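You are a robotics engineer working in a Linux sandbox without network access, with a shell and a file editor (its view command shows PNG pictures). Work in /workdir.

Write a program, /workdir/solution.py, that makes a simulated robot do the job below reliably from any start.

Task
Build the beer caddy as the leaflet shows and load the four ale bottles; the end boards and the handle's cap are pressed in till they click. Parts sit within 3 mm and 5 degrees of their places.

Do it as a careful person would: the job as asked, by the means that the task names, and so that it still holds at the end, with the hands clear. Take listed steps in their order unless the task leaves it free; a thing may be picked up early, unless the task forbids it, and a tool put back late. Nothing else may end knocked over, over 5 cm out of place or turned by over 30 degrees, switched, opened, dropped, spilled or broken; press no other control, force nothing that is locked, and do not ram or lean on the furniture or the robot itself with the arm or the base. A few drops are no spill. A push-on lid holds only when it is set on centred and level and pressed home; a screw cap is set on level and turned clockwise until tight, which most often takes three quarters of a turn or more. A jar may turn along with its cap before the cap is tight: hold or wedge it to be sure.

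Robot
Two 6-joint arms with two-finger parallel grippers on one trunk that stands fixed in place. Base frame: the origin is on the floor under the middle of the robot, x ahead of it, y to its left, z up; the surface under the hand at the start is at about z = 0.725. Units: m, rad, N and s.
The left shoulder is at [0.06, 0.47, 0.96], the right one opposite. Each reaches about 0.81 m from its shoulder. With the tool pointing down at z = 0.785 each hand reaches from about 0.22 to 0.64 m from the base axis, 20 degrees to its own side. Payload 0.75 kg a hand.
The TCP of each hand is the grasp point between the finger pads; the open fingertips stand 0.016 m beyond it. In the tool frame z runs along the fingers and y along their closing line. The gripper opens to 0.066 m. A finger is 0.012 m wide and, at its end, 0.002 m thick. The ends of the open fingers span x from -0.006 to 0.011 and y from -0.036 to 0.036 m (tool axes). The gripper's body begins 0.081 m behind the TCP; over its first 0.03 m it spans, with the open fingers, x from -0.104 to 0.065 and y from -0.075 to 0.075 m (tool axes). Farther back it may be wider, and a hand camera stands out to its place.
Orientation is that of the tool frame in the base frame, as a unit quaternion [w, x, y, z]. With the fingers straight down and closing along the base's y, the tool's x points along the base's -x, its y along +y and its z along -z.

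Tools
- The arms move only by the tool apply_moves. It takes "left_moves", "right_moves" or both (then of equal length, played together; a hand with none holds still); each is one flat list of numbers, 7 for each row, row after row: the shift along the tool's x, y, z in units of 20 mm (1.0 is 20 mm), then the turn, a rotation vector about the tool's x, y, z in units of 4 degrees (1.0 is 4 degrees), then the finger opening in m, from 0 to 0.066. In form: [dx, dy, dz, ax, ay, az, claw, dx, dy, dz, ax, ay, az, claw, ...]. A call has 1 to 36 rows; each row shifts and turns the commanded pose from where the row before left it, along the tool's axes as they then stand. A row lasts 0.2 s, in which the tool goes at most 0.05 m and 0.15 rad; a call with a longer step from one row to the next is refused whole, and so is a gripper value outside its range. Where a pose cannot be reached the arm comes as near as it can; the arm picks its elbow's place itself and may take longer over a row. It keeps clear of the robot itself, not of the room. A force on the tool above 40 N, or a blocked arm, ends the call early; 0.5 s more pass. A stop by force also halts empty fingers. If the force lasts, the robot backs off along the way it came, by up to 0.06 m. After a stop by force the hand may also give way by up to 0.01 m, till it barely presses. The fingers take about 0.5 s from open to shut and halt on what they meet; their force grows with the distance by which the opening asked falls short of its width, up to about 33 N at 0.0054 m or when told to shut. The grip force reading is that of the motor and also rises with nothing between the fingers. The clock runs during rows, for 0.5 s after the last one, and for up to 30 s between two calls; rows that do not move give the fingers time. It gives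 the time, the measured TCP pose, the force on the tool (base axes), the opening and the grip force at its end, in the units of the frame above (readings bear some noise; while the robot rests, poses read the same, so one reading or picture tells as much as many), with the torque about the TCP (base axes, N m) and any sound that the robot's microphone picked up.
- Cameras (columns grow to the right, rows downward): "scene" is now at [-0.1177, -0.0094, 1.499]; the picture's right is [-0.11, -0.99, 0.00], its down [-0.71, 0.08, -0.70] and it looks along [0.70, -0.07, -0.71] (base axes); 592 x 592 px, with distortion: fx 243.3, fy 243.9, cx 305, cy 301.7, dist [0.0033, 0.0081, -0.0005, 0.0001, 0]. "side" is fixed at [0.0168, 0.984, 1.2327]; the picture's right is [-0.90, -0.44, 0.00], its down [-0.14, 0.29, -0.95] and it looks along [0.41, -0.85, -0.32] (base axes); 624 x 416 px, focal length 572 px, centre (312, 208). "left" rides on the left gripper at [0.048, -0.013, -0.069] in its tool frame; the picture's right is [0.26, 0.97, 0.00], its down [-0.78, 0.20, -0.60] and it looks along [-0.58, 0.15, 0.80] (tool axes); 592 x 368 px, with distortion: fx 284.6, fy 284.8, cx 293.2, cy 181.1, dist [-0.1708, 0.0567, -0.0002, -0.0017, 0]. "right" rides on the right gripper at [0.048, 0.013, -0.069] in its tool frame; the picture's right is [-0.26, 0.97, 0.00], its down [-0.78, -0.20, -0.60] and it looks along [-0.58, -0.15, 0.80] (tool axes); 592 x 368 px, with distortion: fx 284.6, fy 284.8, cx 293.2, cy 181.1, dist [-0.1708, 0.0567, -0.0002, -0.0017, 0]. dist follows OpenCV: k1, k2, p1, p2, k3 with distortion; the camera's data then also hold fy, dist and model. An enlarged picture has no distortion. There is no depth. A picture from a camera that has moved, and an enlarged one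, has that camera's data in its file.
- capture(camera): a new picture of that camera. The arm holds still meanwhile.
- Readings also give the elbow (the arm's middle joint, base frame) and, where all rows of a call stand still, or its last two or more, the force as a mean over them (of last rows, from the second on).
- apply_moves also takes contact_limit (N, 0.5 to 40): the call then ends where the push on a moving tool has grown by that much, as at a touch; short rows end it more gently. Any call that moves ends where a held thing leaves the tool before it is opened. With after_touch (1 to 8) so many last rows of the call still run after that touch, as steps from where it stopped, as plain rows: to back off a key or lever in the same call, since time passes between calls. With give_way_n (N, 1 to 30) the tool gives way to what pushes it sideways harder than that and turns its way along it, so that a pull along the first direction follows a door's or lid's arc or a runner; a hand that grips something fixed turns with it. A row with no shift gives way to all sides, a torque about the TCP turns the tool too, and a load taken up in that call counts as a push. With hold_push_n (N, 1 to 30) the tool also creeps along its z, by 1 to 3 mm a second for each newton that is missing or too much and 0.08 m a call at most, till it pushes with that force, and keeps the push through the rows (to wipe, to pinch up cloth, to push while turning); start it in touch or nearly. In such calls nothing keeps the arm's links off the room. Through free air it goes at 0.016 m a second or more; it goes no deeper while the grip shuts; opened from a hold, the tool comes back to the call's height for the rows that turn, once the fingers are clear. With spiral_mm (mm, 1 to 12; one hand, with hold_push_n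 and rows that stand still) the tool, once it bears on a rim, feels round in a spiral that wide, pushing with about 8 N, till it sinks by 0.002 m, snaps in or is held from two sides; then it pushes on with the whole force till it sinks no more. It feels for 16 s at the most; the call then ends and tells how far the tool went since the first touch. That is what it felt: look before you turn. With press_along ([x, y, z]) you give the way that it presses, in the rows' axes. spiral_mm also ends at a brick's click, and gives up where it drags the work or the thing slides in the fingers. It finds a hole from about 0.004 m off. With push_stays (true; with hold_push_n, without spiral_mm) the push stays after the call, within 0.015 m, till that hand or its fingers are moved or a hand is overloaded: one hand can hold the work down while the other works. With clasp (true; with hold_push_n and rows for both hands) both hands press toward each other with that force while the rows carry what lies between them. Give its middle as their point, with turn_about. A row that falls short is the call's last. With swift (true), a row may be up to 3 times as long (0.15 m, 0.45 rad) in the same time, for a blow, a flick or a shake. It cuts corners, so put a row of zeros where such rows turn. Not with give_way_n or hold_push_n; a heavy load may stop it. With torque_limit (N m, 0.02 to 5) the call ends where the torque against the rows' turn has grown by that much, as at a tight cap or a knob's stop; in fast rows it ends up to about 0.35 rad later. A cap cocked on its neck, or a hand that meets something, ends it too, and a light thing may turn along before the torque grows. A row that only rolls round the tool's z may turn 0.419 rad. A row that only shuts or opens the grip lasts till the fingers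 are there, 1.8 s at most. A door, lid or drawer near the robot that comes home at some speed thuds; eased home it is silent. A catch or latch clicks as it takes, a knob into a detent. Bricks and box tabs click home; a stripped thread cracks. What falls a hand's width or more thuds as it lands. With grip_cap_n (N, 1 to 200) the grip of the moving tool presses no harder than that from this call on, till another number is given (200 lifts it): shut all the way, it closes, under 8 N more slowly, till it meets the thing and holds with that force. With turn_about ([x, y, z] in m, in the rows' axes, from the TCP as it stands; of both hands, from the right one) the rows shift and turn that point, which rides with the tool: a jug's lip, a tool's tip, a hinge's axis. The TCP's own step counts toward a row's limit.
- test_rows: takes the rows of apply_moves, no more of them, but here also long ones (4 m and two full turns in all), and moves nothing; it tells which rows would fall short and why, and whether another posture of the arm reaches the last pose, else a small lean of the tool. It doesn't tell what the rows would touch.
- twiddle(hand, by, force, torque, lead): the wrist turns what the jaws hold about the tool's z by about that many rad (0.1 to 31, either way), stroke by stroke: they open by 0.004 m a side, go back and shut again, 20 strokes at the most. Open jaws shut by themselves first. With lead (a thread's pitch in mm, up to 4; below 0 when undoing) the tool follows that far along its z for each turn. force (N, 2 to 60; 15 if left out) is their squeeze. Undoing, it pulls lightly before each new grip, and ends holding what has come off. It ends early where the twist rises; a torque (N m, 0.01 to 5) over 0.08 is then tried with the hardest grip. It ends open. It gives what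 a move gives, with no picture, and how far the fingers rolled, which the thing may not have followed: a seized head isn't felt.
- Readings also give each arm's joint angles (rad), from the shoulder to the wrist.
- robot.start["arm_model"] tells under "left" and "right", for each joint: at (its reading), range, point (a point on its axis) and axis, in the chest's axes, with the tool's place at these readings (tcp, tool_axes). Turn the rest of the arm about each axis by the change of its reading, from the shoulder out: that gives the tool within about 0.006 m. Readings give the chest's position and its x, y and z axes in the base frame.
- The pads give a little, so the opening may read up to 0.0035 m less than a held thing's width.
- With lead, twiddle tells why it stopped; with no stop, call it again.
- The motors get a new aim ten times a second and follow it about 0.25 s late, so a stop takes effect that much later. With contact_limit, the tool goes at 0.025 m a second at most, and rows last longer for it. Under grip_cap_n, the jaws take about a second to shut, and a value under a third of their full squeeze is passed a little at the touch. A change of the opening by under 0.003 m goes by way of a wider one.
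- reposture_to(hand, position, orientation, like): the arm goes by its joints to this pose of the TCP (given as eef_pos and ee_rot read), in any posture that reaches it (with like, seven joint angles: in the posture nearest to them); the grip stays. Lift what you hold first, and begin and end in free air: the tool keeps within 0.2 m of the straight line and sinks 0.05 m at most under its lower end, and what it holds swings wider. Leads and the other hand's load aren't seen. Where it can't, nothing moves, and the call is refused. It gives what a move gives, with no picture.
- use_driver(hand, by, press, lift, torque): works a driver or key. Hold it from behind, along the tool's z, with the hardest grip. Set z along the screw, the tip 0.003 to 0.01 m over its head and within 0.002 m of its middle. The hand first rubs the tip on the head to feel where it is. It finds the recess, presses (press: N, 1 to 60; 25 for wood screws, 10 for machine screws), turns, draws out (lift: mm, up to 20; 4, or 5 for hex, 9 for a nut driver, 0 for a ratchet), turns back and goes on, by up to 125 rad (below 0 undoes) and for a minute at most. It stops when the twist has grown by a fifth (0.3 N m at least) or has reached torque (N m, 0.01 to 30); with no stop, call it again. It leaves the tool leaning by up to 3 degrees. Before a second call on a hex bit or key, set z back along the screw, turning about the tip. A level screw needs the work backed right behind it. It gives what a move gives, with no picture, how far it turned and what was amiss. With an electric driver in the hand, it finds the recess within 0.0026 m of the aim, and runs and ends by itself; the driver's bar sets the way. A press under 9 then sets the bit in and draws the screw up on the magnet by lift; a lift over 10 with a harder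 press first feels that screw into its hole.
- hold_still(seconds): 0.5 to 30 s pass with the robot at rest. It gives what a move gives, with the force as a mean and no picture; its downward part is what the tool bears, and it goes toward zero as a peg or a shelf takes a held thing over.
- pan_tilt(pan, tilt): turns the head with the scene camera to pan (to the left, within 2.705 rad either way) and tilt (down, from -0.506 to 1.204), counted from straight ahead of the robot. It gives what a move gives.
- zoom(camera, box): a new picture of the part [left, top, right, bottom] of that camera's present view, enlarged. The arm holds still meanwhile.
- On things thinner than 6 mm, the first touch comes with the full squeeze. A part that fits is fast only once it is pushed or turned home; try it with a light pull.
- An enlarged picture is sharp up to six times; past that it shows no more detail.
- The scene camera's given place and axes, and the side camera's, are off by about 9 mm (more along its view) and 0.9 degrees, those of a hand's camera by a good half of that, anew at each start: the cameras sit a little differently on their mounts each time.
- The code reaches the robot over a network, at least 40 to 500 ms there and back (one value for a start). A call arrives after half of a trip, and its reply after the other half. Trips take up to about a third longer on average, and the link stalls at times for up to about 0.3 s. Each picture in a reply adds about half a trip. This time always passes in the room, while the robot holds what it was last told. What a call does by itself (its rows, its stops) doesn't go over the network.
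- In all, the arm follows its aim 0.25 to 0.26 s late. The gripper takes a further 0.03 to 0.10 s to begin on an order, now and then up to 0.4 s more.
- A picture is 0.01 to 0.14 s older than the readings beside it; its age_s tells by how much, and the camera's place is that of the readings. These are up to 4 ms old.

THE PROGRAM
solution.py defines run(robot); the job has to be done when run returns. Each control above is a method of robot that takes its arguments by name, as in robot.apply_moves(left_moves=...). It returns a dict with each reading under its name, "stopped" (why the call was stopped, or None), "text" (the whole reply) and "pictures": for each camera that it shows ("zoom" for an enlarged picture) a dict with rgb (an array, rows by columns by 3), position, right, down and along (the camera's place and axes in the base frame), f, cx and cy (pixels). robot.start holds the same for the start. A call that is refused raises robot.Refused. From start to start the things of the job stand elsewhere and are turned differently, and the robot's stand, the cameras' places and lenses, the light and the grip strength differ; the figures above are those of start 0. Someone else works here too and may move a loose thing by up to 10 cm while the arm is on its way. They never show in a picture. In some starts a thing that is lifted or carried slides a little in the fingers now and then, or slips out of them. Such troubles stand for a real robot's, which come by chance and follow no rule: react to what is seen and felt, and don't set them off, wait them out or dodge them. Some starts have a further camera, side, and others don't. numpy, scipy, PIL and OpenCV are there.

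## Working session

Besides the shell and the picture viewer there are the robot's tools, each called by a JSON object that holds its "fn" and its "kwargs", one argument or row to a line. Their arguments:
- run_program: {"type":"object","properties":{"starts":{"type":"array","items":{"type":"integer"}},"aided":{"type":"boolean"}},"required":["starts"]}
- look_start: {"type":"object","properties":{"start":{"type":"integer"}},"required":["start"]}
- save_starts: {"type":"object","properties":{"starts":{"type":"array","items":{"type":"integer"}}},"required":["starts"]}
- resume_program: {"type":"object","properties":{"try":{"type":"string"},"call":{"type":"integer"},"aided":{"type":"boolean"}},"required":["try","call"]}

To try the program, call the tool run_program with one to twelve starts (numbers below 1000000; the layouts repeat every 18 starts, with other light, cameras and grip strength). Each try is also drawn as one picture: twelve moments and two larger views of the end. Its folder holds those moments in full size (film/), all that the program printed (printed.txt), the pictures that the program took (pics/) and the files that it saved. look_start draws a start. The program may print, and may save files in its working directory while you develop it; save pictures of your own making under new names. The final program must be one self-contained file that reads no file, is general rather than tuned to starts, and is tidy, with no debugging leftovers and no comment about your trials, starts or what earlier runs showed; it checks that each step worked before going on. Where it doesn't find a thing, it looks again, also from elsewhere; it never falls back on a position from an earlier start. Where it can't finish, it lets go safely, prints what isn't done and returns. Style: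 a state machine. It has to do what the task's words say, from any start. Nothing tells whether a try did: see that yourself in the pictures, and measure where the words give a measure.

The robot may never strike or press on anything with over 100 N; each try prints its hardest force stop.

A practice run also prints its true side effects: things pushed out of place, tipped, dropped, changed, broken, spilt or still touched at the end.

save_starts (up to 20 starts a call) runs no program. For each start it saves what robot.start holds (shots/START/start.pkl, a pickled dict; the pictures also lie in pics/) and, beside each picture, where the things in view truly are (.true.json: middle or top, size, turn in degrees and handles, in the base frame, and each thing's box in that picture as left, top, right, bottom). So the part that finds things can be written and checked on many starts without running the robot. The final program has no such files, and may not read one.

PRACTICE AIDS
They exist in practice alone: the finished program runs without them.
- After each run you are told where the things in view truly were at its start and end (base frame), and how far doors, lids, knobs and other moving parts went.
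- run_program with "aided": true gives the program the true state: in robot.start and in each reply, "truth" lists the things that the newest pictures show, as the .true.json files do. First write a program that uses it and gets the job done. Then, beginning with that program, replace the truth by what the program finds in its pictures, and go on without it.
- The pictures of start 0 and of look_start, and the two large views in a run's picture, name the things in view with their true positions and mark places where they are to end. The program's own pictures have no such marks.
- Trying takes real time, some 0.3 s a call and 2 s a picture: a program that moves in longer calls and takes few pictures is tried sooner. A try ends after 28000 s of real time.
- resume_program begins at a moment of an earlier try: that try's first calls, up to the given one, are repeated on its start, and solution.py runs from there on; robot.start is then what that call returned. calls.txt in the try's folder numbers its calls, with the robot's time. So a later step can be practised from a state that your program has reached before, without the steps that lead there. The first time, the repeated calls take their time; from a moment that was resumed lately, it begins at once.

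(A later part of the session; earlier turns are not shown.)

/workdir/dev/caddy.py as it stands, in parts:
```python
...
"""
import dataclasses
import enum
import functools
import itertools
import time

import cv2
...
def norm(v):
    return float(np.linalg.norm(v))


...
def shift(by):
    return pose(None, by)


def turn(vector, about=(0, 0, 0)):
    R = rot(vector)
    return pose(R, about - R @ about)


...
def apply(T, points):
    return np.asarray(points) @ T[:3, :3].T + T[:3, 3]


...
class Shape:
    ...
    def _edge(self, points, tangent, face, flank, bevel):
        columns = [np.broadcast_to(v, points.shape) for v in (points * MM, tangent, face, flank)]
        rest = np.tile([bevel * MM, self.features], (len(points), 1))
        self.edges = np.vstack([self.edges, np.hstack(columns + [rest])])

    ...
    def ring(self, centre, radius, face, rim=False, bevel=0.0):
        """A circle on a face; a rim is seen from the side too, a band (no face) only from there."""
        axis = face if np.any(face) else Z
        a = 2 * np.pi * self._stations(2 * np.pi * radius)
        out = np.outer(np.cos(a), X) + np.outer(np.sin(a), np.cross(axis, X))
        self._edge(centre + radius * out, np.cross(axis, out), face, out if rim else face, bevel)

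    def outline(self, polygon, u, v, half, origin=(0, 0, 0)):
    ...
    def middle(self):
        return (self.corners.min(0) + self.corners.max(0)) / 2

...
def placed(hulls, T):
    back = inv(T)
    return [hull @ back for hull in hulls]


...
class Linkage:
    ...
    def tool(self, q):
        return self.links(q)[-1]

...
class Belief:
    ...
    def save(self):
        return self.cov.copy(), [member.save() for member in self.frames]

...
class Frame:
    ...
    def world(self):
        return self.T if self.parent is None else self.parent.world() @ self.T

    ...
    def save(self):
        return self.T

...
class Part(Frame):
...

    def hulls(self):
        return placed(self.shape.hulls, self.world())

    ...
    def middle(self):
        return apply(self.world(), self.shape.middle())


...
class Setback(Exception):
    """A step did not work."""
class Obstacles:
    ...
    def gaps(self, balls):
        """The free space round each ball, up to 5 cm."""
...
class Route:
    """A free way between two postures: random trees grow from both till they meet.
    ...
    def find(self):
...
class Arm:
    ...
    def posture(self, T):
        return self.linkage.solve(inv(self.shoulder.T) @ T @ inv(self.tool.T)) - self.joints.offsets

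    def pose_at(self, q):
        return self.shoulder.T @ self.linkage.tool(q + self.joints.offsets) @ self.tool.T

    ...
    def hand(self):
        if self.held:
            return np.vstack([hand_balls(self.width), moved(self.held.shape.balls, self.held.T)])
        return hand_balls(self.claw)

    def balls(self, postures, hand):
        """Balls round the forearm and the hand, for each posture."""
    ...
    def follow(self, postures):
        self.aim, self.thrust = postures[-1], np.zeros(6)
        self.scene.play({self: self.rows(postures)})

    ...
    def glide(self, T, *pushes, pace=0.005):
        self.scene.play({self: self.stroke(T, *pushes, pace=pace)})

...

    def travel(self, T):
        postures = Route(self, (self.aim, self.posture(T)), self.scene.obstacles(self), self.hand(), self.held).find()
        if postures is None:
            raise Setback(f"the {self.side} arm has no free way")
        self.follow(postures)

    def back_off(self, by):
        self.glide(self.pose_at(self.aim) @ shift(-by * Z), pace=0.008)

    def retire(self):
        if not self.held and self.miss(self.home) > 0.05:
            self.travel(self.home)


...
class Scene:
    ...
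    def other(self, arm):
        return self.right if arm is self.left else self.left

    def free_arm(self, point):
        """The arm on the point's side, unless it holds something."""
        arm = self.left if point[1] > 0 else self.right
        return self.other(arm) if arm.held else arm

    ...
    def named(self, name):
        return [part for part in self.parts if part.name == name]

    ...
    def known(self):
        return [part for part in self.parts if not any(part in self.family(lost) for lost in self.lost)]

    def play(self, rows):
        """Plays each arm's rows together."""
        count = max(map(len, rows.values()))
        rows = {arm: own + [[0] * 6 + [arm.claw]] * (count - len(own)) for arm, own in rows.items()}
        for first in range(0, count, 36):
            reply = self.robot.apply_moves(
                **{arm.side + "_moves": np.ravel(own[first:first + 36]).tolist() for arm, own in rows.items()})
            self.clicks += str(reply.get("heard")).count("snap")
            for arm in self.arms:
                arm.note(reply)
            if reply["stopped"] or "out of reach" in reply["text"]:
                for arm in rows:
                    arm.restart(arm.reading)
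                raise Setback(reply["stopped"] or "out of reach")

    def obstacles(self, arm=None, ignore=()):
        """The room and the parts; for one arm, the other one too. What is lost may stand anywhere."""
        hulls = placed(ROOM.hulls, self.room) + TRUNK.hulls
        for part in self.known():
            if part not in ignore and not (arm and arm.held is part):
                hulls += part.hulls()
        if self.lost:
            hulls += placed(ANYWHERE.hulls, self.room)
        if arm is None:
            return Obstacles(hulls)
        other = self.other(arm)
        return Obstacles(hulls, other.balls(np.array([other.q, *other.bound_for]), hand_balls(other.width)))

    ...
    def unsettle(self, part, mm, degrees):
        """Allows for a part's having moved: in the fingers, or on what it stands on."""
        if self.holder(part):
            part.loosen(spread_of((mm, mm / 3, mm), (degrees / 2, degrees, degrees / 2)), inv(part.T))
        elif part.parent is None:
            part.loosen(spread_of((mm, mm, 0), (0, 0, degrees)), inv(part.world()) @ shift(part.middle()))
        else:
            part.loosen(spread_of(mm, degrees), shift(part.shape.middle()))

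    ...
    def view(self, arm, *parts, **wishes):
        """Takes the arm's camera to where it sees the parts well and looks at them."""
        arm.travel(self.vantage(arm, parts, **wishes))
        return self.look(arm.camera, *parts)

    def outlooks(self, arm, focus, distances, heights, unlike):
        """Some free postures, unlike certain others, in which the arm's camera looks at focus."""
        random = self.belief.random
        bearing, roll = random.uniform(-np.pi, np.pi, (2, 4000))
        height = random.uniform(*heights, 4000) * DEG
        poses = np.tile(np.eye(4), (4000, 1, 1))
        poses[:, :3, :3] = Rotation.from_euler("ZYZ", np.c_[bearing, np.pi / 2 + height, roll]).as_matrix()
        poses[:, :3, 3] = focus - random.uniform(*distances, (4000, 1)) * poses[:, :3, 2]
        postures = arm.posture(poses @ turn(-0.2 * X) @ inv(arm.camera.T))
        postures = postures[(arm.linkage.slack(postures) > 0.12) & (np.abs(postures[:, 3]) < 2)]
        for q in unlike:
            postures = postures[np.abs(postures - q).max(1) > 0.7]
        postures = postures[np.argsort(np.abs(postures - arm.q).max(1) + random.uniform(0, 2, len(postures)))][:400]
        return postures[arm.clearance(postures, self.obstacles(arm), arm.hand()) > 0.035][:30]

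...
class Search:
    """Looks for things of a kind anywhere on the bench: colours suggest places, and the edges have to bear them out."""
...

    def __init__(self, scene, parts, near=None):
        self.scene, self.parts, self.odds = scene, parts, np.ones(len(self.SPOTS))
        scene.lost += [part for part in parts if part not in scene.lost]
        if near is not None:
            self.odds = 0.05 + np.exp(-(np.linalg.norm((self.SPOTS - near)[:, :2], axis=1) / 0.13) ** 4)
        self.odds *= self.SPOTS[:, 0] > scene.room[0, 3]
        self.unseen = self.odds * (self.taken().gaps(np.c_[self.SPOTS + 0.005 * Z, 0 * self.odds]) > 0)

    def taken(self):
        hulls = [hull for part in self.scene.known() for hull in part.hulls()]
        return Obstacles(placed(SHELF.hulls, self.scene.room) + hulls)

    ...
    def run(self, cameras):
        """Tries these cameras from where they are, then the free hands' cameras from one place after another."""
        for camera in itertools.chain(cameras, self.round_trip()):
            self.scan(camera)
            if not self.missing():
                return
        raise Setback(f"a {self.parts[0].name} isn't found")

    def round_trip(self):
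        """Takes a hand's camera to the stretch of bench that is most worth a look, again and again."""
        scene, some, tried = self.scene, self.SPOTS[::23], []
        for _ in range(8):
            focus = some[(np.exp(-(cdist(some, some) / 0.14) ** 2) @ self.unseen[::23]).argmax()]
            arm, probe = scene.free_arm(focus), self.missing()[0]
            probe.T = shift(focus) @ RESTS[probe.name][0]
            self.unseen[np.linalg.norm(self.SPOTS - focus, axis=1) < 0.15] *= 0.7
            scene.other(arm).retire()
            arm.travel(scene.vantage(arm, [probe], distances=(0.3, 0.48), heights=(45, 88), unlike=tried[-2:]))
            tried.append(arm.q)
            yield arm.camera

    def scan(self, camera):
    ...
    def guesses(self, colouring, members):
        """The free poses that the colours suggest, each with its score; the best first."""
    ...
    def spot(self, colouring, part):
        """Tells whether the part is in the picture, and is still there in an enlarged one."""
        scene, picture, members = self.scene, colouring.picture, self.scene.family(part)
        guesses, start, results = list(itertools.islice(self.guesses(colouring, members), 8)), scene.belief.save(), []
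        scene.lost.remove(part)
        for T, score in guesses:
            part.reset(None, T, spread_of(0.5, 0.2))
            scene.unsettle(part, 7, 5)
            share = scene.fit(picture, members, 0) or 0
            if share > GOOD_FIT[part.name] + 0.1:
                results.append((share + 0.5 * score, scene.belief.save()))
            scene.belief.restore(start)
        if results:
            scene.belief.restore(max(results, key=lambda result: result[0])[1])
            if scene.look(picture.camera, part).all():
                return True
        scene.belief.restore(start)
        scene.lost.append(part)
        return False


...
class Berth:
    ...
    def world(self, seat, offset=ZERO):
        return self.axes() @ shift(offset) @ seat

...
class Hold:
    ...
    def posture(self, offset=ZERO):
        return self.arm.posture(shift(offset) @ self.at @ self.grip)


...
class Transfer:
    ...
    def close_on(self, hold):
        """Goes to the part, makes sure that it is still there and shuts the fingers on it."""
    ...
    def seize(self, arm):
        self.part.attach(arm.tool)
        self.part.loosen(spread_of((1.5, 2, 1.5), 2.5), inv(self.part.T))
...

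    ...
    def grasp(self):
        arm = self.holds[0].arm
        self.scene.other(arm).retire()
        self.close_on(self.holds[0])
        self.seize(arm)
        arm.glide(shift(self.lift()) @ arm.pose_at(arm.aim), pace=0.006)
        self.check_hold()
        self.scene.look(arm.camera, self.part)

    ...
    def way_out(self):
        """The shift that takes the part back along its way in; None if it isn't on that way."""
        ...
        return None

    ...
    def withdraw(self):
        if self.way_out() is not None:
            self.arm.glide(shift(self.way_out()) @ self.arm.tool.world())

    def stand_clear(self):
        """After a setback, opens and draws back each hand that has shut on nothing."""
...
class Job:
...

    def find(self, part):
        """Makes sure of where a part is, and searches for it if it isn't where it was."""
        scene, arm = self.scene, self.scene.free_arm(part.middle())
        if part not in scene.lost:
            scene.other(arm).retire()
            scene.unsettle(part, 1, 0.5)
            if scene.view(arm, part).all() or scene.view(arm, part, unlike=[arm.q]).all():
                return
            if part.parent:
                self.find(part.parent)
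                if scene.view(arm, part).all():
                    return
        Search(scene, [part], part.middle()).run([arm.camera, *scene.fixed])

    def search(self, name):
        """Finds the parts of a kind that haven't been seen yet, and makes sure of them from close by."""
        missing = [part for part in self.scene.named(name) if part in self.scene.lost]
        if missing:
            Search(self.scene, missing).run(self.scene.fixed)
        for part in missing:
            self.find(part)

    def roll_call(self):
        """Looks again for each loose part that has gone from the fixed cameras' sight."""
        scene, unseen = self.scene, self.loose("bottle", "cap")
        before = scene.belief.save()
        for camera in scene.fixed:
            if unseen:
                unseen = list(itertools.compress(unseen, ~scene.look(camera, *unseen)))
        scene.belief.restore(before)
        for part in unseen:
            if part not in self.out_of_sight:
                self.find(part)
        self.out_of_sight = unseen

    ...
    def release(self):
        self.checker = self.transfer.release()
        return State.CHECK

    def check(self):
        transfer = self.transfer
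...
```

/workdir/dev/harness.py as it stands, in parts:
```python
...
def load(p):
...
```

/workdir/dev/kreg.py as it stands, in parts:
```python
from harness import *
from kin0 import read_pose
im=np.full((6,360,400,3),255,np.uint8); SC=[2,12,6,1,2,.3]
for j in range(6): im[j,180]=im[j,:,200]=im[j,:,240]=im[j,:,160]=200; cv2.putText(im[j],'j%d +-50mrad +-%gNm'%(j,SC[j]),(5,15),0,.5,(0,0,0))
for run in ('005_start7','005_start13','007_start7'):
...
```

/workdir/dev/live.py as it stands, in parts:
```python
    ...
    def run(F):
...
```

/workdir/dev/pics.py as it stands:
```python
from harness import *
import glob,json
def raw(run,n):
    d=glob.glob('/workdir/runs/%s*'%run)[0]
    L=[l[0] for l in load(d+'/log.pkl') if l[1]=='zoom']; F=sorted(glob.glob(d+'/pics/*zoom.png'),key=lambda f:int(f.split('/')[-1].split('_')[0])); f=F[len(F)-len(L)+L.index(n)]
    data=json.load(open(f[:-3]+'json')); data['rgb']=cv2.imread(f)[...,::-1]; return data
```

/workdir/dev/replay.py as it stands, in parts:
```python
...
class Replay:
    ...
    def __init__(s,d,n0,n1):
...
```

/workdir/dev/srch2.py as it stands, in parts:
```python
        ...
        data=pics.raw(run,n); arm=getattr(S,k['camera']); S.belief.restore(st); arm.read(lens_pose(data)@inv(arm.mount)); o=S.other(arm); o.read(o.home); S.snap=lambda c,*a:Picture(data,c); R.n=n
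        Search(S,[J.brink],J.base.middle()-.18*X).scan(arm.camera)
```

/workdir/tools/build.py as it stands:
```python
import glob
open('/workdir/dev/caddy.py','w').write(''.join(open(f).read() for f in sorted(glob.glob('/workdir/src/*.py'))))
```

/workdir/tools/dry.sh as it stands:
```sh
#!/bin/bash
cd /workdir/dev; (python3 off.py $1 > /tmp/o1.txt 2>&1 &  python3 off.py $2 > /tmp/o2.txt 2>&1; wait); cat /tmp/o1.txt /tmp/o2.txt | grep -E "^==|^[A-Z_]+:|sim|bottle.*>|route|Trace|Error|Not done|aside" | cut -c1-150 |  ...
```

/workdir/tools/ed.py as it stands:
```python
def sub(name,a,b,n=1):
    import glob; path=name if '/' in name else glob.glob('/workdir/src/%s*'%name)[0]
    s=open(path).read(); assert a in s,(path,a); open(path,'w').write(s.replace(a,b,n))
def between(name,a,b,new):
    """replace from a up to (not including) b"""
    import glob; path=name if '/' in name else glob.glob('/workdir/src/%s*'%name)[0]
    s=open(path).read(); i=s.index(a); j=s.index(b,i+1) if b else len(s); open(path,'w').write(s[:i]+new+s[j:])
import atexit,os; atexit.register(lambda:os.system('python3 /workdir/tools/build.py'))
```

```bash
cd /workdir/tools; python3 - <<'E'
from ed import *
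sub('b','''        self._edge(centre + radius * out, np.cross(axis, out), face, out if rim else face, bevel)
''','''        for arc in np.array_split(out, 6 if bevel else 1):
            self.features += 2
            self._edge(centre + radius * arc, np.cross(axis, arc), face, arc if rim else face, bevel)
''')
E
cd ../dev; python3 replay.py bottle 041 | sed 's/\. / /g; s/\.\]/]/g' > /tmp/a.txt &
sleep 4; cd ../tools; python3 - <<'E'
from ed import *
sub('g','''inv(part.T))
        elif part.parent is None:''','''inv(part.T))
            if part.name == "bottle":
                part.pin_upright(2 * DEG, shift(inv(part.T)[2, 3] * Z))
        elif part.parent is None:''')
sub('e','''    def hulls(self):
        return placed(self.shape.hulls''','''    def pin_upright(self, spread, about):
        """Takes it that the part hangs about plumb from a frame placed on it."""
        now = self.world()
        plumb = turn(np.cross(now[:3, 2], Z), (now @ about)[:3, 3]) @ now
        self.pin(None, plumb, np.array([1, 1, 1, spread, spread, 1]), about)

    def hulls(self):
        return placed(self.shape.hulls''')
E
cd ../dev; python3 replay.py bottle 041 | sed 's/\. / /g; s/\.\]/]/g'; wait; cat /tmp/a.txt
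```

```text
62 432 dxy [1 0 1 1 1 1 2] tilt [2 0 1 0 0 0 1] [2 0 1 0 0 0 0]
62 481 dxy [1 1 1 2 1 1 1] tilt [2 0 0 1 1 2 2] [2 0 0 0 2 2 1]
62 530 dxy [1 1 2 2 1 1 3] tilt [1 1 0 0 1 1 0] [2 0 1 0 1 1 1]
62 579 dxy [2 1 2 2 1 1] tilt [2 0 1 0 1 0] [2 0 0 1 1 0]
70 409 dxy [1 1 1 2 1 2 2] tilt [2 0 1 1 1 1 0] [2 1 1 0 1 1 1]
70 461 dxy [ 2 16] tilt [1 1] [0 5]
74 401 dxy [1 1 1 1 1 3 2 3] tilt [2 3 0 1 1 1 1 1] [2 3 0 0 1 1 1 1]
74 454 dxy [1 1 0 2 0 1 2] tilt [0 0 0 0 1 0 1] [0 0 0 0 1 0 0]
74 502 dxy [1 1 1 0 1 2 1 2] tilt [2 0 0 0 2 1 1 3] [2 1 0 0 2 1 1 3]
74 556 dxy [0 0 1 0 1 0 0 1 1 1] tilt [1 1 2 1 1 0 1 0 0 0] [1 0 1 0 1 0 1 1 0 1]
rms [1.73 1.51 1.35] tilt err 0.6959479690493819 69
62 432 dxy [1 1 1 1 1 1 2] tilt [2 0 1 0 0 0 1] [2 0 1 0 0 0 0]
62 481 dxy [1 2 1 3 2 1 4] tilt [3 1 0 2 1 2 3] [2 0 0 0 2 2 1]
62 530 dxy [1 1 2 2 1 0 3] tilt [2 1 0 1 1 1 0] [2 0 1 0 1 1 1]
62 579 dxy [2 1 2 2 4 2] tilt [2 0 1 0 3 0] [2 0 0 1 1 0]
70 409 dxy [1 1 1 2 2 2 2] tilt [3 1 1 1 2 1 0] [2 1 1 0 1 1 1]
70 461 dxy [23 18] tilt [10  5] [0 5]
74 401 dxy [3 0 1 2 2 2 2 3] tilt [1 3 0 1 0 1 1 1] [2 3 0 0 1 1 1 1]
74 454 dxy [1 0 0 1 0 1 2] tilt [1 0 0 1 1 0 1] [0 0 0 0 1 0 0]
74 502 dxy [ 1  1  1  0  1  2  8 10] tilt [2 0 1 0 2 0 5 2] [2 1 0 0 2 1 1 3]
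74 556 dxy [0 1 1 0 1 0 0 1 1 1] tilt [1 1 2 1 2 0 1 0 0 0] [1 0 1 0 1 0 1 1 0 1]
rms [2.95 2.89 2.07] tilt err 1.4686515685433397 69
```

```bash
cd /workdir/tools; python3 - <<'E'
from ed import *
sub('b','''        for arc in np.array_split(out, 6 if bevel else 1):
            self.features += 2
            self._edge(centre + radius * arc, np.cross(axis, arc), face, arc if rim else face, bevel)
''','''        self._edge(centre + radius * out, np.cross(axis, out), face, out if rim else face, bevel)
''')
E
cd ../dev; sed -n '/LOCATE call 53/,/LOCATE call 101/p' ../runs/041_start70/log.txt | grep -v " see " | cut -c1-260; python3 - <<'E'
from off import *
L=load('/workdir/runs/041_start70/log.pkl')
for n,name,k,r in L[57:62]:
    if name!='zoom': print(n,r['left_eef_pos'],r['left_ee_rot'],r['left_joint angles'],r['left_elbow'])
J=pickle.load(open('/workdir/runs/041_start83/state_273.pkl','rb')); S=J.scene; a=S.left
R=Route(a,(a.aim,np.array([1.13,.49,1.11,-.62,1.52,-.43])),S.obstacles(a),a.hand(),None); R.margin=.009
print(R.tight[0]*1e3); 
for dz in (.01,.03,.06):
    b=a.balls(a.posture(shift(dz*Z)@a.tool.world())[None],a.hand()); print(((R.obstacles.gaps(b)[0]-R.tight[0])*1e3).min())
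E
sed -n '/^def gripper_shape/,/^def hand_balls/p' ../src/b_shapes.py
```

```text
LOCATE call 53 t 105 cpu 18 aside bottle 
PLAN call 57 t 118 cpu 18 aside bottle 
GRASP call 57 t 118 cpu 19 aside bottle l[  0  -5 158] z[ 0.9  0.5 -0.2][ 1.3  0.7  1.8 -1.3  1.5 -0.7] > r[  0  -4 203] z[ 0.3  0.  -0.9][ 1.2  0.4  1.1 -0.2  1.5 -2. ]
   !! call 60 t 125.1 None {'left hand out of reach, approached as far as the arm can': "row 4 (row 4: the arm would meet the robot's body; short by 0.004 m and 0.0 rad)"}
GRASP: out of reach
RECOVER call 60 t 125 cpu 19 aside bottle 
  seated? [-318.9 -198.8    0.1    0.1    0.    -0. ]
PLAN call 62 t 128 cpu 19 aside bottle 
GRASP call 62 t 128 cpu 19 aside bottle l[  0  -5 158] z[ 0.9  0.5 -0.2][ 1.3  0.7  1.8 -1.3  1.5 -0.7] > r[  0  -4 203] z[ 0.3  0.  -0.9][ 1.2  0.4  1.1 -0.2  1.5 -2. ]
  grip left 69 0 -> 29.3
PLAN call 71 t 153 cpu 20 aside bottle 
PLAN: there is no way to move the bottle
RECOVER call 71 t 153 cpu 20 aside bottle 
PLAN call 74 t 160 cpu 20 aside bottle 
HAND_OVER call 74 t 160 cpu 20 aside bottle l[ -1  -6 160] z[ 0.9  0.5 -0.2][ 1.3  0.6  1.8 -1.3  1.5 -0.7] > r[  0  -4 203] z[ 0.3  0.  -0.9][ 1.1  0.5  1.  -0.2  1.4 -2.1]
  grip right 85 0 -> 26.6
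  grip left 86 0.046 -> 46.3
PLAN call 90 t 212 cpu 21 aside bottle 
CARRY call 90 t 212 cpu 21 aside bottle 
FIT call 92 t 226 cpu 22 aside bottle 
RELEASE call 97 t 239 cpu 22 aside bottle 
  grip right 98 0.046 -> 45.5
CHECK call 99 t 244 cpu 22 aside bottle 
  seated? [ 2.3 -0.8 -0.  -0.  -0.  -0.2]
CHOOSE call 101 t 251 cpu 22 aside bottle 
LOCATE call 101 t 251 cpu 23 aside cap 
58 [0.321, 0.1345, 0.8899] [-0.156, 0.748, 0.195, 0.615] [1.367, 0.698, 0.0, 1.712, -1.22, 1.62, -0.688] [0.1079, 0.2369, 1.152]
60 [0.3174, 0.1341, 0.88] [-0.158, 0.747, 0.195, 0.616] [1.374, 0.723, 0.0, 1.707, -1.211, 1.62, -0.67] [0.1071, 0.2321, 1.146]
61 [0.2873, 0.121, 0.9115] [-0.047, 0.739, 0.485, 0.465] [1.356, 0.559, 0.0, 1.573, -0.831, 1.587, -0.38] [0.105, 0.266, 1.183]
[   6.      6.      6.      6.      6.      6.      6.      6.      4.62  -84.17  -81.51  -78.86  -76.2   -73.54  -70.88  -68.23  -65.57  -62.91  -60.25  -76.26  -73.84  -71.43  -69.01    3.04
    0.12   -2.8    -5.71  -94.77  -94.77  -75.31  -72.65  -70.    -67.34  -64.68  -62.03  -59.37  -56.71  -54.05  -51.4   -52.64  -50.22  -47.8   -45.39   -0.23   -3.14   -6.06   -8.98  -99.48
  -99.48  -52.06  -30.34   -8.63    6.    -94.4  -100.78 -107.16 -113.54 -119.24 -114.1  -108.96 -103.82  -98.34 -106.03 -113.72 -116.59 -109.4  -102.29  -95.18  -88.07  -76.52  -81.44  -86.36
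  -88.96  -94.86 -100.75 -106.65 -114.79 -121.87 -118.38 -113.97  -92.9  -100.11 -107.32 -114.52 -117.37 -110.99 -104.6   -98.22  -87.03  -91.95  -96.87]
-23.65591239929199
-5.41790437698364
24.582126617431644
def gripper_shape():
    shape = Shape()
    shape.box((-22, 22), (-78, 78), (-98, -69))
    shape.box((-118, -30), (-23, 23), (-135, -93))
    shape.box((-38, 34), (-34, 34), (-230, -88))
    for side in (1, -1):
        shape.beads((9 * side, -66, -83), (9 * side, 66, -83), 15)
        shape.beads((24 * side, -20, -90), (24 * side, 20, -90), 14)
        shape.beads((-102, 9 * side, -110), (-60, 9 * side, -124), 19)
        shape.beads((53, 13 * side, -78), (53, 13 * side, -78), 14)
    shape.beads((-10, 0, -118), (0, 0, -205), 34, 38)
    return shape


def hand_balls(opening):
```

```bash
cd /workdir; sed -n '1,/^class Outline/p' src/c_picture.py; sed -n '/^def mirrored/,/^def rack_shape/p' src/b_shapes.py; sed -n '60,200p' src/a_math.py | grep -E "^def |\"\"\""
```

```text
# ---------------------------------------------------------------- pictures

class Lens:
    """A pinhole camera."""

    def __init__(self, data, enlarged=1):
        self.f = data["f"] * enlarged
        self.centre = np.array([data["cx"], data["cy"]]) * enlarged - 0.5
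        self.size = np.array(np.shape(data["rgb"])[1::-1]) * enlarged

    def project(self, points):
        return self.f * points[..., :2] / np.maximum(points[..., 2:], 1e-3) + self.centre

    def shows(self, points):
        pixels = self.project(points)
        return (points[..., 2] > 0.02) & ((pixels > 4) & (pixels < self.size - 5)).all(-1)

    def ray(self, pixel):
        return np.r_[(pixel - self.centre) / self.f, 1]


class Picture(Lens):
    """An undistorted picture and its edges."""

    BINS = 12

    def __init__(self, data, camera=None):
        super().__init__(data)
        self.camera, self.rgb = camera, np.ascontiguousarray(data["rgb"], np.uint8)
        self.log = np.log(cv2.GaussianBlur(self.rgb.astype(np.float32), (0, 0), 0.8) + 25)
        self._distances = None

    def edge_distance(self, pixels, normals):
        """How far each pixel lies from the nearest edge that runs the same way."""
        if self._distances is None:
            smooth = cv2.GaussianBlur(self.log, (0, 0), 0.7)
            gx, gy = (cv2.Sobel(smooth, cv2.CV_32F, *way) * 1250 for way in ((1, 0), (0, 1)))
            edges = cv2.Canny(gx.astype(np.int16), gy.astype(np.int16), 170, 350, L2gradient=True)
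            twice = np.arctan2(2 * (gx * gy).sum(2), (gx * gx - gy * gy).sum(2))
            self._distances = np.array([cv2.distanceTransform(np.uint8(
                (edges == 0) | (np.cos(twice - 2 * np.pi * k / self.BINS) < 0.83)), cv2.DIST_L2, 3)
                for k in range(self.BINS)])
        way = np.rint(np.arctan2(normals[..., 1], normals[..., 0]) * self.BINS / np.pi).astype(int)
        cell = np.clip(np.rint(pixels).astype(int), 0, self.size - 1)
        return self._distances[way % self.BINS, cell[..., 1], cell[..., 0]]

    def match(self, pixels, normals, spread):
        """For each pixel the offset along its normal to the likeliest edge, and that edge's weight."""
        steps = np.arange(-int(3 * spread) - 4, int(3 * spread) + 5)
        across = pixels[:, None] + steps[:, None] * normals[:, None]
        along = normals[:, None, ::-1] * [-1, 1]
        profile = sum(cv2.remap(self.log, np.float32(across + k * along), None, cv2.INTER_LINEAR,
                                borderMode=cv2.BORDER_REPLICATE) for k in range(-2, 3)) / 5
        slope = np.sqrt(((profile[:, 2:] - profile[:, :-2]) ** 2).mean(2)) / 2
        before, here, after = slope[:, :-2], slope[:, 1:-1], slope[:, 2:]
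        peak = (here > before) & (here >= after) & (here > 0.008)
        offset = steps[2:-2] + peak * (before - after) / np.minimum(before - 2 * here + after, -1e-9) / 2
        merit = peak * np.minimum(here, 0.08) * np.exp(-0.5 * (offset / spread) ** 2)
        best = np.arange(len(pixels)), merit.argmax(1)
        return offset[best], peak[best] * np.clip((here[best] - 0.008) / 0.022, 0, 1)


class Outline:
def mirrored(half):
    return half + [(-a, b) for a, b in reversed(half)]


DIM = dict(base_bevel=0, base_foot=.6, bw=95.1, bl=100.2,
           board_bevel=0, ten=39.6, tenh=13.7, bow=94.4, sh=92.7, nin=73.4, nout=83.9, nz=72.3, kx=28.8, kz=170.4, tz=185.5, tr=23.3, hz=186, hr=8.65, bt=6,
           slat_bevel=1.3, sl=99.7, sin=75.4, sout=88.6, snz=20, sh2=40, st=4.1,
           rack_bevel=0, rx=125.1, ry=98.5, rh=6.8, rack_foot=.7,
           rr=8, rl=180.6, tipr=5.1, tipl=193.8, hdr=14.85, hdl=9.9, hdl2=12.95, hdr2=11.9, cr=14.8, ch=20, cb=7, cfoot=1,
           capr=13.4, capz=206.7, bor=30.2, s0=27.9, s1=16.7, n0=13.7, n1=12, lab0=20, lab1=100.8)


def base_shape(d):
    shape = Shape(d.base_bevel)
    shape.outline(mirrored([(d.bw, -d.bl), (d.bw, d.bl)]), X, Y, 11 - d.base_foot / 2, (11 + d.base_foot / 2) * Z)
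    for side in (1, -1):
        slot = [(a, 82 * side + b, 22) for a, b in mirrored([(40.3, -6.3), (40.3, 6.3)])]
        for i in range(4):
            shape.line(slot[i - 1], slot[i], Z)
        for row in (41, -41):
            shape.ring((row, 35 * side, 22), 31, Z)
        shape.beads((-86, 91 * side, 11), (86, 91 * side, 11), 11)
        shape.beads((86 * side, -91, 11), (86 * side, 91, 11), 11)
    shape.box((-95, 95), (-100, 100), (0, 22))
    return shape


def board_shape(d):
    shape = Shape(d.board_bevel)
    crown = [(d.kx, d.kz)] + [(d.tr * np.cos(a), d.tz + d.tr * np.sin(a))
                              for a in np.arange(15, 90, 10) * DEG]
    shape.outline(mirrored([(d.ten, 0), (d.ten, d.tenh), (d.bow, d.tenh), (d.bow, d.sh), (d.nout, d.sh), (d.nout, d.nz),
                            (d.nin, d.nz), (d.nin, d.sh)] + crown), X, Z, d.bt)
    for side in (1, -1):
        shape.ring((0, d.bt * side, d.hz), d.hr, side * Y)
        shape.box((83.4 * side, 95 * side), (-6, 6), (60, 92))
        shape.beads((0, 0, 6), (36 * side, 0, 6), 6)
        shape.beads((45 * side, 0, 19), (91 * side, 0, 19), 6)
        shape.beads((90 * side, 0, 28), (90 * side, 0, 88), 6)
        shape.beads((70 * side, 0, 90), (7 * side, 0, 202), 6)
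    shape.beads((0, 0, 20), (0, 0, 190), 6)
    shape.box((-40, 40), (-6, 6), (0, 20))
    shape.box((-95, 95), (-6, 6), (13.5, 72))
    shape.slab(mirrored([(74.2, 60), (74.2, 92), (29, 170)]), X, Z, 6)
    shape.slab(mirrored([(29, 160)] + crown[::2]), X, Z, 6)
    return shape


def slat_shape(d):
    shape = Shape(d.slat_bevel)
    shape.outline(mirrored([(d.sin, 0), (d.sin, d.snz), (d.sout, d.snz), (d.sout, 0), (d.sl, 0), (d.sl, d.sh2)]),
                  Y, Z, d.st)
    shape.box((-4, 4), (-100, 100), (20, 40))
    for ys in ((-100, -88.6), (-75.4, 75.4), (88.6, 100)):
        shape.box((-4, 4), ys, (0, 30))
    for z in (4, 36):
        shape.beads((0, -97, z), (0, 97, z), 4)
    return shape


def rack_shape(d):
def shift(by):
def turn(vector, about=(0, 0, 0)):
def inv(T):
def apply(T, points):
def moved(balls, T):
def ball_gap(a, b):
def turns(count):
    """Evenly spaced turns about z."""
def nudge(twist):
def twist_of(T):
def spread_of(mm, degrees):
def adjoint(T):
def blend(A, B, share):
def ramp(steps):
    """Shares of a way, of 1 / steps each at most, that start and end gently."""
def angle_between(A, B):
def swing(a, b):
    """The shortest rotation that takes direction a to direction b."""
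def wrap(angle):
def frame(axes, at):
def lens_pose(picture):
```

```bash
cd /workdir/tools; python3 - <<'E'
from ed import *
sub('a','import time\n','import re\nimport time\n')
sub('a','import dataclasses\n','import contextlib\nimport dataclasses\n')
sub('g','''            if reply["stopped"] or "out of reach" in reply["text"]:
''','''            shortfalls = np.array(re.findall(r"short by ([\\d.]+) m and ([\\d.]+) rad", reply["text"]) + [(0, 0)], float)
            if reply["stopped"] or (shortfalls > (0.008, 0.05)).any():
''')
sub('g','        if self.lost:\n','        if any(part not in ignore for part in self.lost):\n')
between('f','    def travel(','    def back_off','''    def travel(self, T):
        ends, obstacles = np.array([self.aim, self.posture(T)]), self.scene.obstacles(self)
        if obstacles.gaps(self.balls(ends, self.hand())).min() < 0:
            obstacles = self.scene.obstacles(self, ignore=self.scene.lost)
        route = Route(self, ends, obstacles, self.hand(), self.held)
        postures = route.tight[1].min() > -0.015 and route.find()
        if not postures:
            raise Setback(f"the {self.side} arm has no free way")
        self.follow(postures)

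''')
sub('g','''            postures = postures[np.abs(postures - q).max(1) > 0.7]
''','''            apart = np.linalg.norm((arm.pose_at(postures) - arm.pose_at(q)) @ arm.camera.T[:, 3], axis=1)
            postures = postures[(np.abs(postures - q).max(1) > 0.7) & (apart > 0.09)]
''')
sub('g','''    def outlooks(''','''    def confirm(self, part):
        """Tells whether a free hand's camera, from a new place, sees the part about where it is thought to be."""
        arm = self.free_arm(part.middle())
        self.other(arm).retire()
        self.unsettle(part, 1, 0.5)
        return any(self.view(arm, part, unlike=[arm.q]).all() for _ in range(2))

    def outlooks(''')
sub('h','''    def __init__(self, scene, parts, near=None):
        self.scene, self.parts, self.odds = scene, parts, np.ones(len(self.SPOTS))''','''    def __init__(self, scene, parts, near=None, hints=()):
        self.scene, self.parts, self.hints, self.odds = scene, parts, hints, np.ones(len(self.SPOTS))''')
sub('h','np.exp(-(np.linalg.norm((self.SPOTS - near)[:, :2], axis=1) / 0.13) ** 4)','np.exp(-(self.distances(near) / 0.13) ** 4)')
sub('h','''    def taken(self):''','''    def distances(self, points):
        return cdist(self.SPOTS[:, :2], np.atleast_2d(points)[:, :2]).min(1)

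    def taken(self):''')
sub('h','self.unseen[np.linalg.norm(self.SPOTS - focus, axis=1) < 0.15]','self.unseen[self.distances(focus) < 0.15]')
sub('h','''            self.scan(camera)
            if not self.missing():''','''            sought = self.missing()
            self.scan(camera)
            for part in sought:
                if part not in self.scene.lost and not self.scene.confirm(part):
                    self.scene.lost.append(part)
                    self.odds[self.distances(part.middle()) < 0.02] *= 1e-3
            if not self.missing():''')
sub('h','''        guesses, start, results = list(itertools.islice(self.guesses(colouring, members), 8)), scene.belief.save(), []
''','''        guesses = [*((T, 1) for T in self.hints), *itertools.islice(self.guesses(colouring, members), 8)]
        twins = [other.middle() for other in scene.known() if other.name == part.name]
        start, results = scene.belief.save(), []
''')
sub('h','            if share > GOOD_FIT[part.name] + 0.1:','            if share > GOOD_FIT[part.name] + 0.1 and all(norm(part.middle() - twin) > 0.03 for twin in twins):')
between('k','    def find(self, part)','    def roll_call','''    def find(self, part):
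        """Makes sure of where a part is, and searches for it if it isn't where it was."""
        scene = self.scene
        if part not in scene.lost:
            if scene.confirm(part):
                return
            if part.parent:
                self.find(part.parent)
                if scene.confirm(part):
                    return
        hints = [part.world()]
        if self.transfer and self.transfer.part is part:
            hints += [self.transfer.berth.world(self.transfer.seat), self.transfer.origin]
        way = np.linspace(*(apply(T, part.shape.middle()) for T in (hints[0], hints[-1])), 5)
        Search(scene, [part], way, hints).run([scene.free_arm(part.middle()).camera, *scene.fixed])

    def search(self, name):
        """Finds the parts of a kind that haven't been seen yet."""
        missing = [part for part in self.scene.named(name) if part in self.scene.lost]
        if missing:
            Search(self.scene, missing).run(self.scene.fixed)

''')
sub('j','''        if self.way_out() is not None:
            self.arm.glide(shift(self.way_out()) @ self.arm.tool.world())
''','''        if self.way_out() is not None:
            with contextlib.suppress(Setback):
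                self.arm.glide(shift(self.way_out()) @ self.arm.tool.world())
''')
sub('j','''        self.close_on(self.holds[0])
        self.seize(arm)
''','''        self.close_on(self.holds[0])
        self.origin = self.part.world()
        self.seize(arm)
''')
sub('k','''            return State.CHECK
        return State.PLAN
''','''            return State.CHECK
        return State.PLAN if transfer.arm or transfer.host else State.CHOOSE
''')
E
cd ..; grep -o "short by[^)]*)" runs/*/log.txt | sed 's/.*short/short/' | sort | uniq -c | sort -rn | head -5; tools/dry.sh "8 11" "15 16"; cd dev; sed -i 's/J.base.middle()-.18\*X).scan/J.base.middle()-.18*X).scan/' srch2.py; python3 srch2.py | head -5
```

```text
      2 short by 0.013 m and 0.017 rad)
      1 short by 0.012 m and 0.052 rad)
      1 short by 0.011 m and 0.017 rad)
      1 short by 0.008 m and 0.017 rad)
      1 short by 0.004 m and 0.0 rad)

== layout 8 [-0.05 -0.05] | aside bottle[ 0.55 -0.39] cost 0.5 cpu 2 | route None 2.0s left| route 54 1.6s left [0.29 0.68 1.28 0.86 1.14 1.45] [0.88 0.37 1.6 0.87 0.91 1.66] [0.54 0.18 0.9 ] [ 0.3 -0. 0.96] [5.31 9. ] | aside bottle[ 0.55 -0.19] cost 0.5 cpu 1 | sim 969 cpu 21 11 |
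== layout 11 [0. 0.1] | aside bottle[ 0.35 -0.15] cost 0.4 cpu 1 | aside bottle[ 0.49 -0.19] cost 0.4 cpu 1 | the back left bottle > cost 5.7 cpu 4 | sim 930 cpu 14 11 |
== layout 15 [0. 0.1] | aside bottle[ 0.59 -0.14] cost 1.5 cpu 2 | aside bottle[ 0.52 -0.15] cost 0.7 cpu 0 | aside cap[ 0.34 -0.14] cost 3.6 cpu 0 | the back left bottle > cost 5.9 cpu 4 | sim 970 cpu 15 11 |
== layout 16 [0. 0.15] | route None 2.6s right| route None 2.7s right| aside bottle[ 0.57 -0.15] > cost 6.5 cpu 10 | aside cap[ 0.34 -0.05] cost 3.9 cpu 1 | route None 2.2s left| the back right bottle > cost 8.2 cpu 7 | the front left bottle > cost 5.8 cpu 2 | sim 1105 cpu 27 11 |
040_start40 true edge 210 base err [-1.85 -5.88]
   spot 25 right brink [214. 144.] [214,144,86]1.00 [214,168,85]1.00 [214,120,85]1.00
   spot 30 left brink False
040_start44 true edge 260 base err [-5.92  2.19]
   spot 26 right brink [260. -12.] [262,-36,70]0.80 [262,-96,70]0.76 [262,-60,69]0.78
```

{"fn": "run_program", "kwargs": {
  "starts": [76,79,86,87],
  "aided": true
}}

```text
start 76: the program ran to its end; ended at 1833 s after 766 calls; force stops 0; side effects: none; picture: runs/042_start76/film.png
truly, at the start (base frame, m): caddy base middle [0.413, 0.104, 0.736], turned -92.0 degrees; caddy slat middle [0.345, 0.343, 0.753], turned -88.0 degrees; caddy slat middle [0.39, 0.344, 0.753], turned -88.0 degrees; caddy handle middle [0.29, 0.336, 0.751], turned 2.0 degrees; ale bottle middle [0.364, -0.076, 0.828], turned -69.0 degrees; ale bottle middle [0.449, -0.171, 0.828], turned 153.0 degrees; ale bottle middle [0.459, -0.063, 0.828], turned -98.0 degrees; ale bottle middle [0.253, -0.228, 0.828], turned -80.0 degrees; caddy end board middle [0.437, 0.346, 0.837], turned 2.0 degrees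; caddy end board middle [0.486, 0.347, 0.837], turned 2.0 degrees; handle end cap middle [0.268, -0.051, 0.734], turned -147.0 degrees; parts rack middle [0.385, 0.344, 0.745], turned -88.0 degrees; leaflet middle [0.631, 0.147, 0.83], turned -89.0 degrees; mill hopper middle [0.34, -0.275, 0.752], turned -90.0 degrees; egg middle [0.657, 0.498, 1.076], turned 17.0 degrees; side plate middle [0.665, 0.5, 1.06], turned 90.0 degrees
truly, at the end (base frame, m): caddy base middle [0.327, 0.091, 0.736], turned -91.0 degrees; caddy slat middle [0.407, 0.091, 0.807], turned -91.0 degrees; caddy slat middle [0.248, 0.092, 0.807], turned -90.0 degrees; caddy handle middle [0.327, 0.092, 0.918], turned -1.0 degrees; ale bottle middle [0.368, 0.127, 0.836], turned 6.0 degrees; ale bottle middle [0.288, 0.126, 0.836], turned -134.0 degrees; ale bottle middle [0.285, 0.057, 0.836], turned -85.0 degrees; ale bottle middle [0.368, 0.055, 0.836], turned 9.0 degrees; caddy end board middle [0.327, 0.009, 0.838], turned -90.0 degrees; caddy end board middle [0.328, 0.173, 0.838], turned -90.0 degrees; handle end cap middle [0.326, -0.008, 0.918], turned -1.0 degrees; mill drawer middle [0.328, -0.37, 0.746], turned -90.0 degrees; mill hopper middle [0.34, -0.275, 0.752], turned -90.0 degrees; mill spindle middle [0.465, -0.28, 0.791], turned -90.0 degrees; parts rack middle [0.384, 0.344, 0.745], turned -88.0 degrees; salt mill base middle [0.45, -0.495, 0.766], turned -90.0 degrees
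DONE 11

start 79: the program ran to its end; ended at 1444 s after 672 calls; force stops 0; side effects: none; picture: runs/042_start79/film.png
truly, at the start (base frame, m): caddy base middle [0.513, -0.034, 0.736], turned -91.0 degrees; caddy slat middle [0.458, 0.198, 0.753], turned -89.0 degrees; caddy slat middle [0.503, 0.198, 0.753], turned -89.0 degrees; caddy handle middle [0.403, 0.191, 0.751], turned 1.0 degrees; ale bottle middle [0.391, -0.219, 0.828], turned 72.0 degrees; ale bottle middle [0.479, -0.319, 0.828], turned -75.0 degrees; ale bottle middle [0.549, -0.206, 0.828], turned 41.0 degrees; ale bottle middle [0.599, -0.333, 0.828], turned -80.0 degrees; caddy end board middle [0.55, 0.199, 0.837], turned 1.0 degrees; caddy end board middle [0.6, 0.2, 0.837], turned 1.0 degrees; handle end cap middle [0.472, -0.182, 0.734], turned 79.0 degrees; vent plug middle [0.377, 0.64, 0.74], turned -90.0 degrees; plug rest middle [0.377, 0.64, 0.731], turned -90.0 degrees; half butter stick middle [0.39, 0.522, 0.747], turned -90.0 degrees; fluted pan middle [0.52, 0.745, 0.734], turned -90.0 degrees; salt mill base middle [0.55, -0.645, 0.766], turned -90.0 degrees
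truly, at the end (base frame, m): caddy base middle [0.411, -0.025, 0.736], turned -91.0 degrees; caddy slat middle [0.491, -0.027, 0.807], turned -91.0 degrees; caddy slat middle [0.332, -0.024, 0.807], turned -91.0 degrees; caddy handle middle [0.411, -0.023, 0.918], turned -1.0 degrees; ale bottle middle [0.369, 0.01, 0.836], turned 116.0 degrees; ale bottle middle [0.451, 0.01, 0.836], turned 0.0 degrees; ale bottle middle [0.45, -0.062, 0.836], turned 56.0 degrees; ale bottle middle [0.369, -0.059, 0.836], turned -66.0 degrees; caddy end board middle [0.41, -0.107, 0.838], turned -91.0 degrees; caddy end board middle [0.412, 0.057, 0.838], turned 89.0 degrees; handle end cap middle [0.41, -0.124, 0.918], turned -1.0 degrees; whole butter stick middle [0.39, 0.4, 0.747], turned -90.0 degrees; mill hopper middle [0.44, -0.425, 0.752], turned -90.0 degrees; butter board middle [0.39, 0.445, 0.728], turned -90.0 degrees; half butter stick middle [0.39, 0.522, 0.747], turned -90.0 degrees; mill drawer middle [0.428, -0.52, 0.746], turned -90.0 degrees
DONE 11

start 86: the program ran to its end; ended at 1484 s after 668 calls; force stops 0; side effects: none; picture: runs/042_start86/film.png
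truly, at the start (base frame, m): caddy base middle [0.563, -0.087, 0.736], turned -92.0 degrees; caddy slat middle [0.479, 0.146, 0.753], turned -95.0 degrees; caddy slat middle [0.523, 0.142, 0.753], turned -95.0 degrees; caddy handle middle [0.423, 0.145, 0.751], turned -5.0 degrees; ale bottle middle [0.51, -0.246, 0.828], turned 161.0 degrees; ale bottle middle [0.445, -0.347, 0.828], turned 6.0 degrees; ale bottle middle [0.607, -0.264, 0.828], turned -73.0 degrees; ale bottle middle [0.637, -0.387, 0.828], turned 7.0 degrees; caddy end board middle [0.57, 0.138, 0.837], turned -5.0 degrees; caddy end board middle [0.62, 0.134, 0.837], turned -5.0 degrees; handle end cap middle [0.424, -0.042, 0.734], turned -113.0 degrees; parts rack middle [0.518, 0.142, 0.745], turned -95.0 degrees; mill drawer middle [0.478, -0.57, 0.746], turned -90.0 degrees; whole butter stick middle [0.44, 0.35, 0.747], turned -90.0 degrees; salt mill base middle [0.6, -0.695, 0.766], turned -90.0 degrees; mill hopper middle [0.49, -0.475, 0.752], turned -90.0 degrees
truly, at the end (base frame, m): caddy base middle [0.455, -0.084, 0.736], turned -91.0 degrees; caddy slat middle [0.533, -0.086, 0.807], turned -91.0 degrees; caddy slat middle [0.376, -0.082, 0.807], turned -91.0 degrees; caddy handle middle [0.455, -0.084, 0.918], turned -1.0 degrees; ale bottle middle [0.413, -0.048, 0.836], turned 130.0 degrees; ale bottle middle [0.496, -0.051, 0.836], turned 110.0 degrees; ale bottle middle [0.495, -0.121, 0.836], turned -59.0 degrees; ale bottle middle [0.412, -0.119, 0.836], turned 21.0 degrees; caddy end board middle [0.453, -0.166, 0.838], turned -91.0 degrees; caddy end board middle [0.457, -0.002, 0.838], turned 89.0 degrees; handle end cap middle [0.453, -0.184, 0.918], turned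 -1.0 degrees; whole butter stick middle [0.44, 0.35, 0.747], turned -90.0 degrees; half butter stick middle [0.44, 0.472, 0.747], turned -90.0 degrees; butter board middle [0.44, 0.395, 0.728], turned -90.0 degrees; mill hopper middle [0.49, -0.475, 0.752], turned -90.0 degrees; microwave dish middle [0.54, 0.395, 0.748], turned -90.0 degrees
DONE 11

start 87: the program ran to its end; ended at 1626 s after 697 calls; force stops 0; side effects: none; picture: runs/042_start87/film.png
truly, at the start (base frame, m): caddy base middle [0.529, 0.062, 0.736], turned -92.0 degrees; caddy slat middle [0.444, 0.294, 0.753], turned -89.0 degrees; caddy slat middle [0.489, 0.295, 0.753], turned -89.0 degrees; caddy handle middle [0.389, 0.287, 0.751], turned 1.0 degrees; ale bottle middle [0.453, -0.203, 0.828], turned 158.0 degrees; ale bottle middle [0.363, 0.056, 0.828], turned 55.0 degrees; ale bottle middle [0.511, -0.106, 0.828], turned -47.0 degrees; ale bottle middle [0.602, -0.245, 0.828], turned -6.0 degrees; caddy end board middle [0.536, 0.296, 0.837], turned 1.0 degrees; caddy end board middle [0.586, 0.298, 0.837], turned 1.0 degrees; handle end cap middle [0.396, -0.033, 0.734], turned 82.0 degrees; salt mill base middle [0.55, -0.545, 0.766], turned -90.0 degrees; parts rack middle [0.484, 0.295, 0.745], turned -89.0 degrees; mill drawer middle [0.428, -0.42, 0.746], turned -90.0 degrees; whole butter stick middle [0.39, 0.5, 0.747], turned -90.0 degrees; burr ring middle [0.565, -0.425, 0.735], turned -90.0 degrees
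truly, at the end (base frame, m): caddy base middle [0.412, 0.045, 0.736], turned -91.0 degrees; caddy slat middle [0.492, 0.045, 0.807], turned -91.0 degrees; caddy slat middle [0.333, 0.046, 0.807], turned -91.0 degrees; caddy handle middle [0.412, 0.046, 0.918], turned -1.0 degrees; ale bottle middle [0.452, 0.08, 0.836], turned 155.0 degrees; ale bottle middle [0.371, 0.08, 0.836], turned 38.0 degrees; ale bottle middle [0.454, 0.009, 0.836], turned -18.0 degrees; ale bottle middle [0.37, 0.011, 0.836], turned 24.0 degrees; caddy end board middle [0.411, -0.037, 0.838], turned 89.0 degrees; caddy end board middle [0.413, 0.127, 0.838], turned 90.0 degrees; handle end cap middle [0.411, -0.054, 0.918], turned 179.0 degrees; mill drawer middle [0.428, -0.42, 0.746], turned -90.0 degrees; mill hopper middle [0.44, -0.325, 0.752], turned -90.0 degrees; whole butter stick middle [0.39, 0.5, 0.747], turned -90.0 degrees; parts rack middle [0.484, 0.295, 0.745], turned -88.0 degrees; mill spindle middle [0.565, -0.33, 0.791], turned -90.0 degrees
DONE 11
```

```bash
cd /workdir; python3 tools/sum.py | cut -c1-1300
```

```text
== 042_start79
base@61[] right board@86[>h*] left board@141[h*] back slat@178[>www] front slat@245[www] handle@295[hh] handle's cap@362[] aside bottle@367[] handle's cap@390[{GRASP: the cap is no longer seen where it was}h*] back left bottle@444[ww] back right bottle@497[w] front left bottle@549[www] front right bottle@618[w{END DONE call 672 t 1444 cpu 104 finished 11}]
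== 042_start87
aside bottle@59[] aside bottle@82[] aside cap@103[] base@124[] right board@148[h*] left board@184[h*] back slat@219[] front slat@266[] handle@305[hh] handle's cap@366[h*] back left bottle@406[{GRASP: the fingers shut to 30 mm, not on the bottle}{GRASP: the fingers shut to 30 mm, not on the bottle}>w] back right bottle@500[www] front left bottle@571[wwww] front right bottle@638[www{END DONE call 697 t 1626 cpu 94 finished 11}]
== 042_start76
aside bottle@64[] aside cap@85[] base@105[] right board@130[h*] left board@170[h*] back slat@202[w] front slat@245[] handle@291[hh] handle's cap@359[] aside bottle@363[] handle's cap@382[h*] back left bottle@421[] back right bottle@468[wwwwww{FIT: the bottle doesn't go in}] front left bottle@587[wwwwww{FIT: the bottle doesn't go in}wwwwww] front right bottle@707[ww{END DONE call 766 t 1833 cpu 94 finished 11}]
== 042_start86
aside cap@59[] base@82[] right board@104[>h*] left board@157[h*] back slat@205[] aside bottle@210[] back slat@235[>w] front slat@291[ww] handle@357[hh] handle's cap@420[h*] back left bottle@467[w] back right bottle@522[w] front left bottle@569[] front right bottle@619[{END DONE call 668 t 1484 cpu 78 finished 11}]
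```

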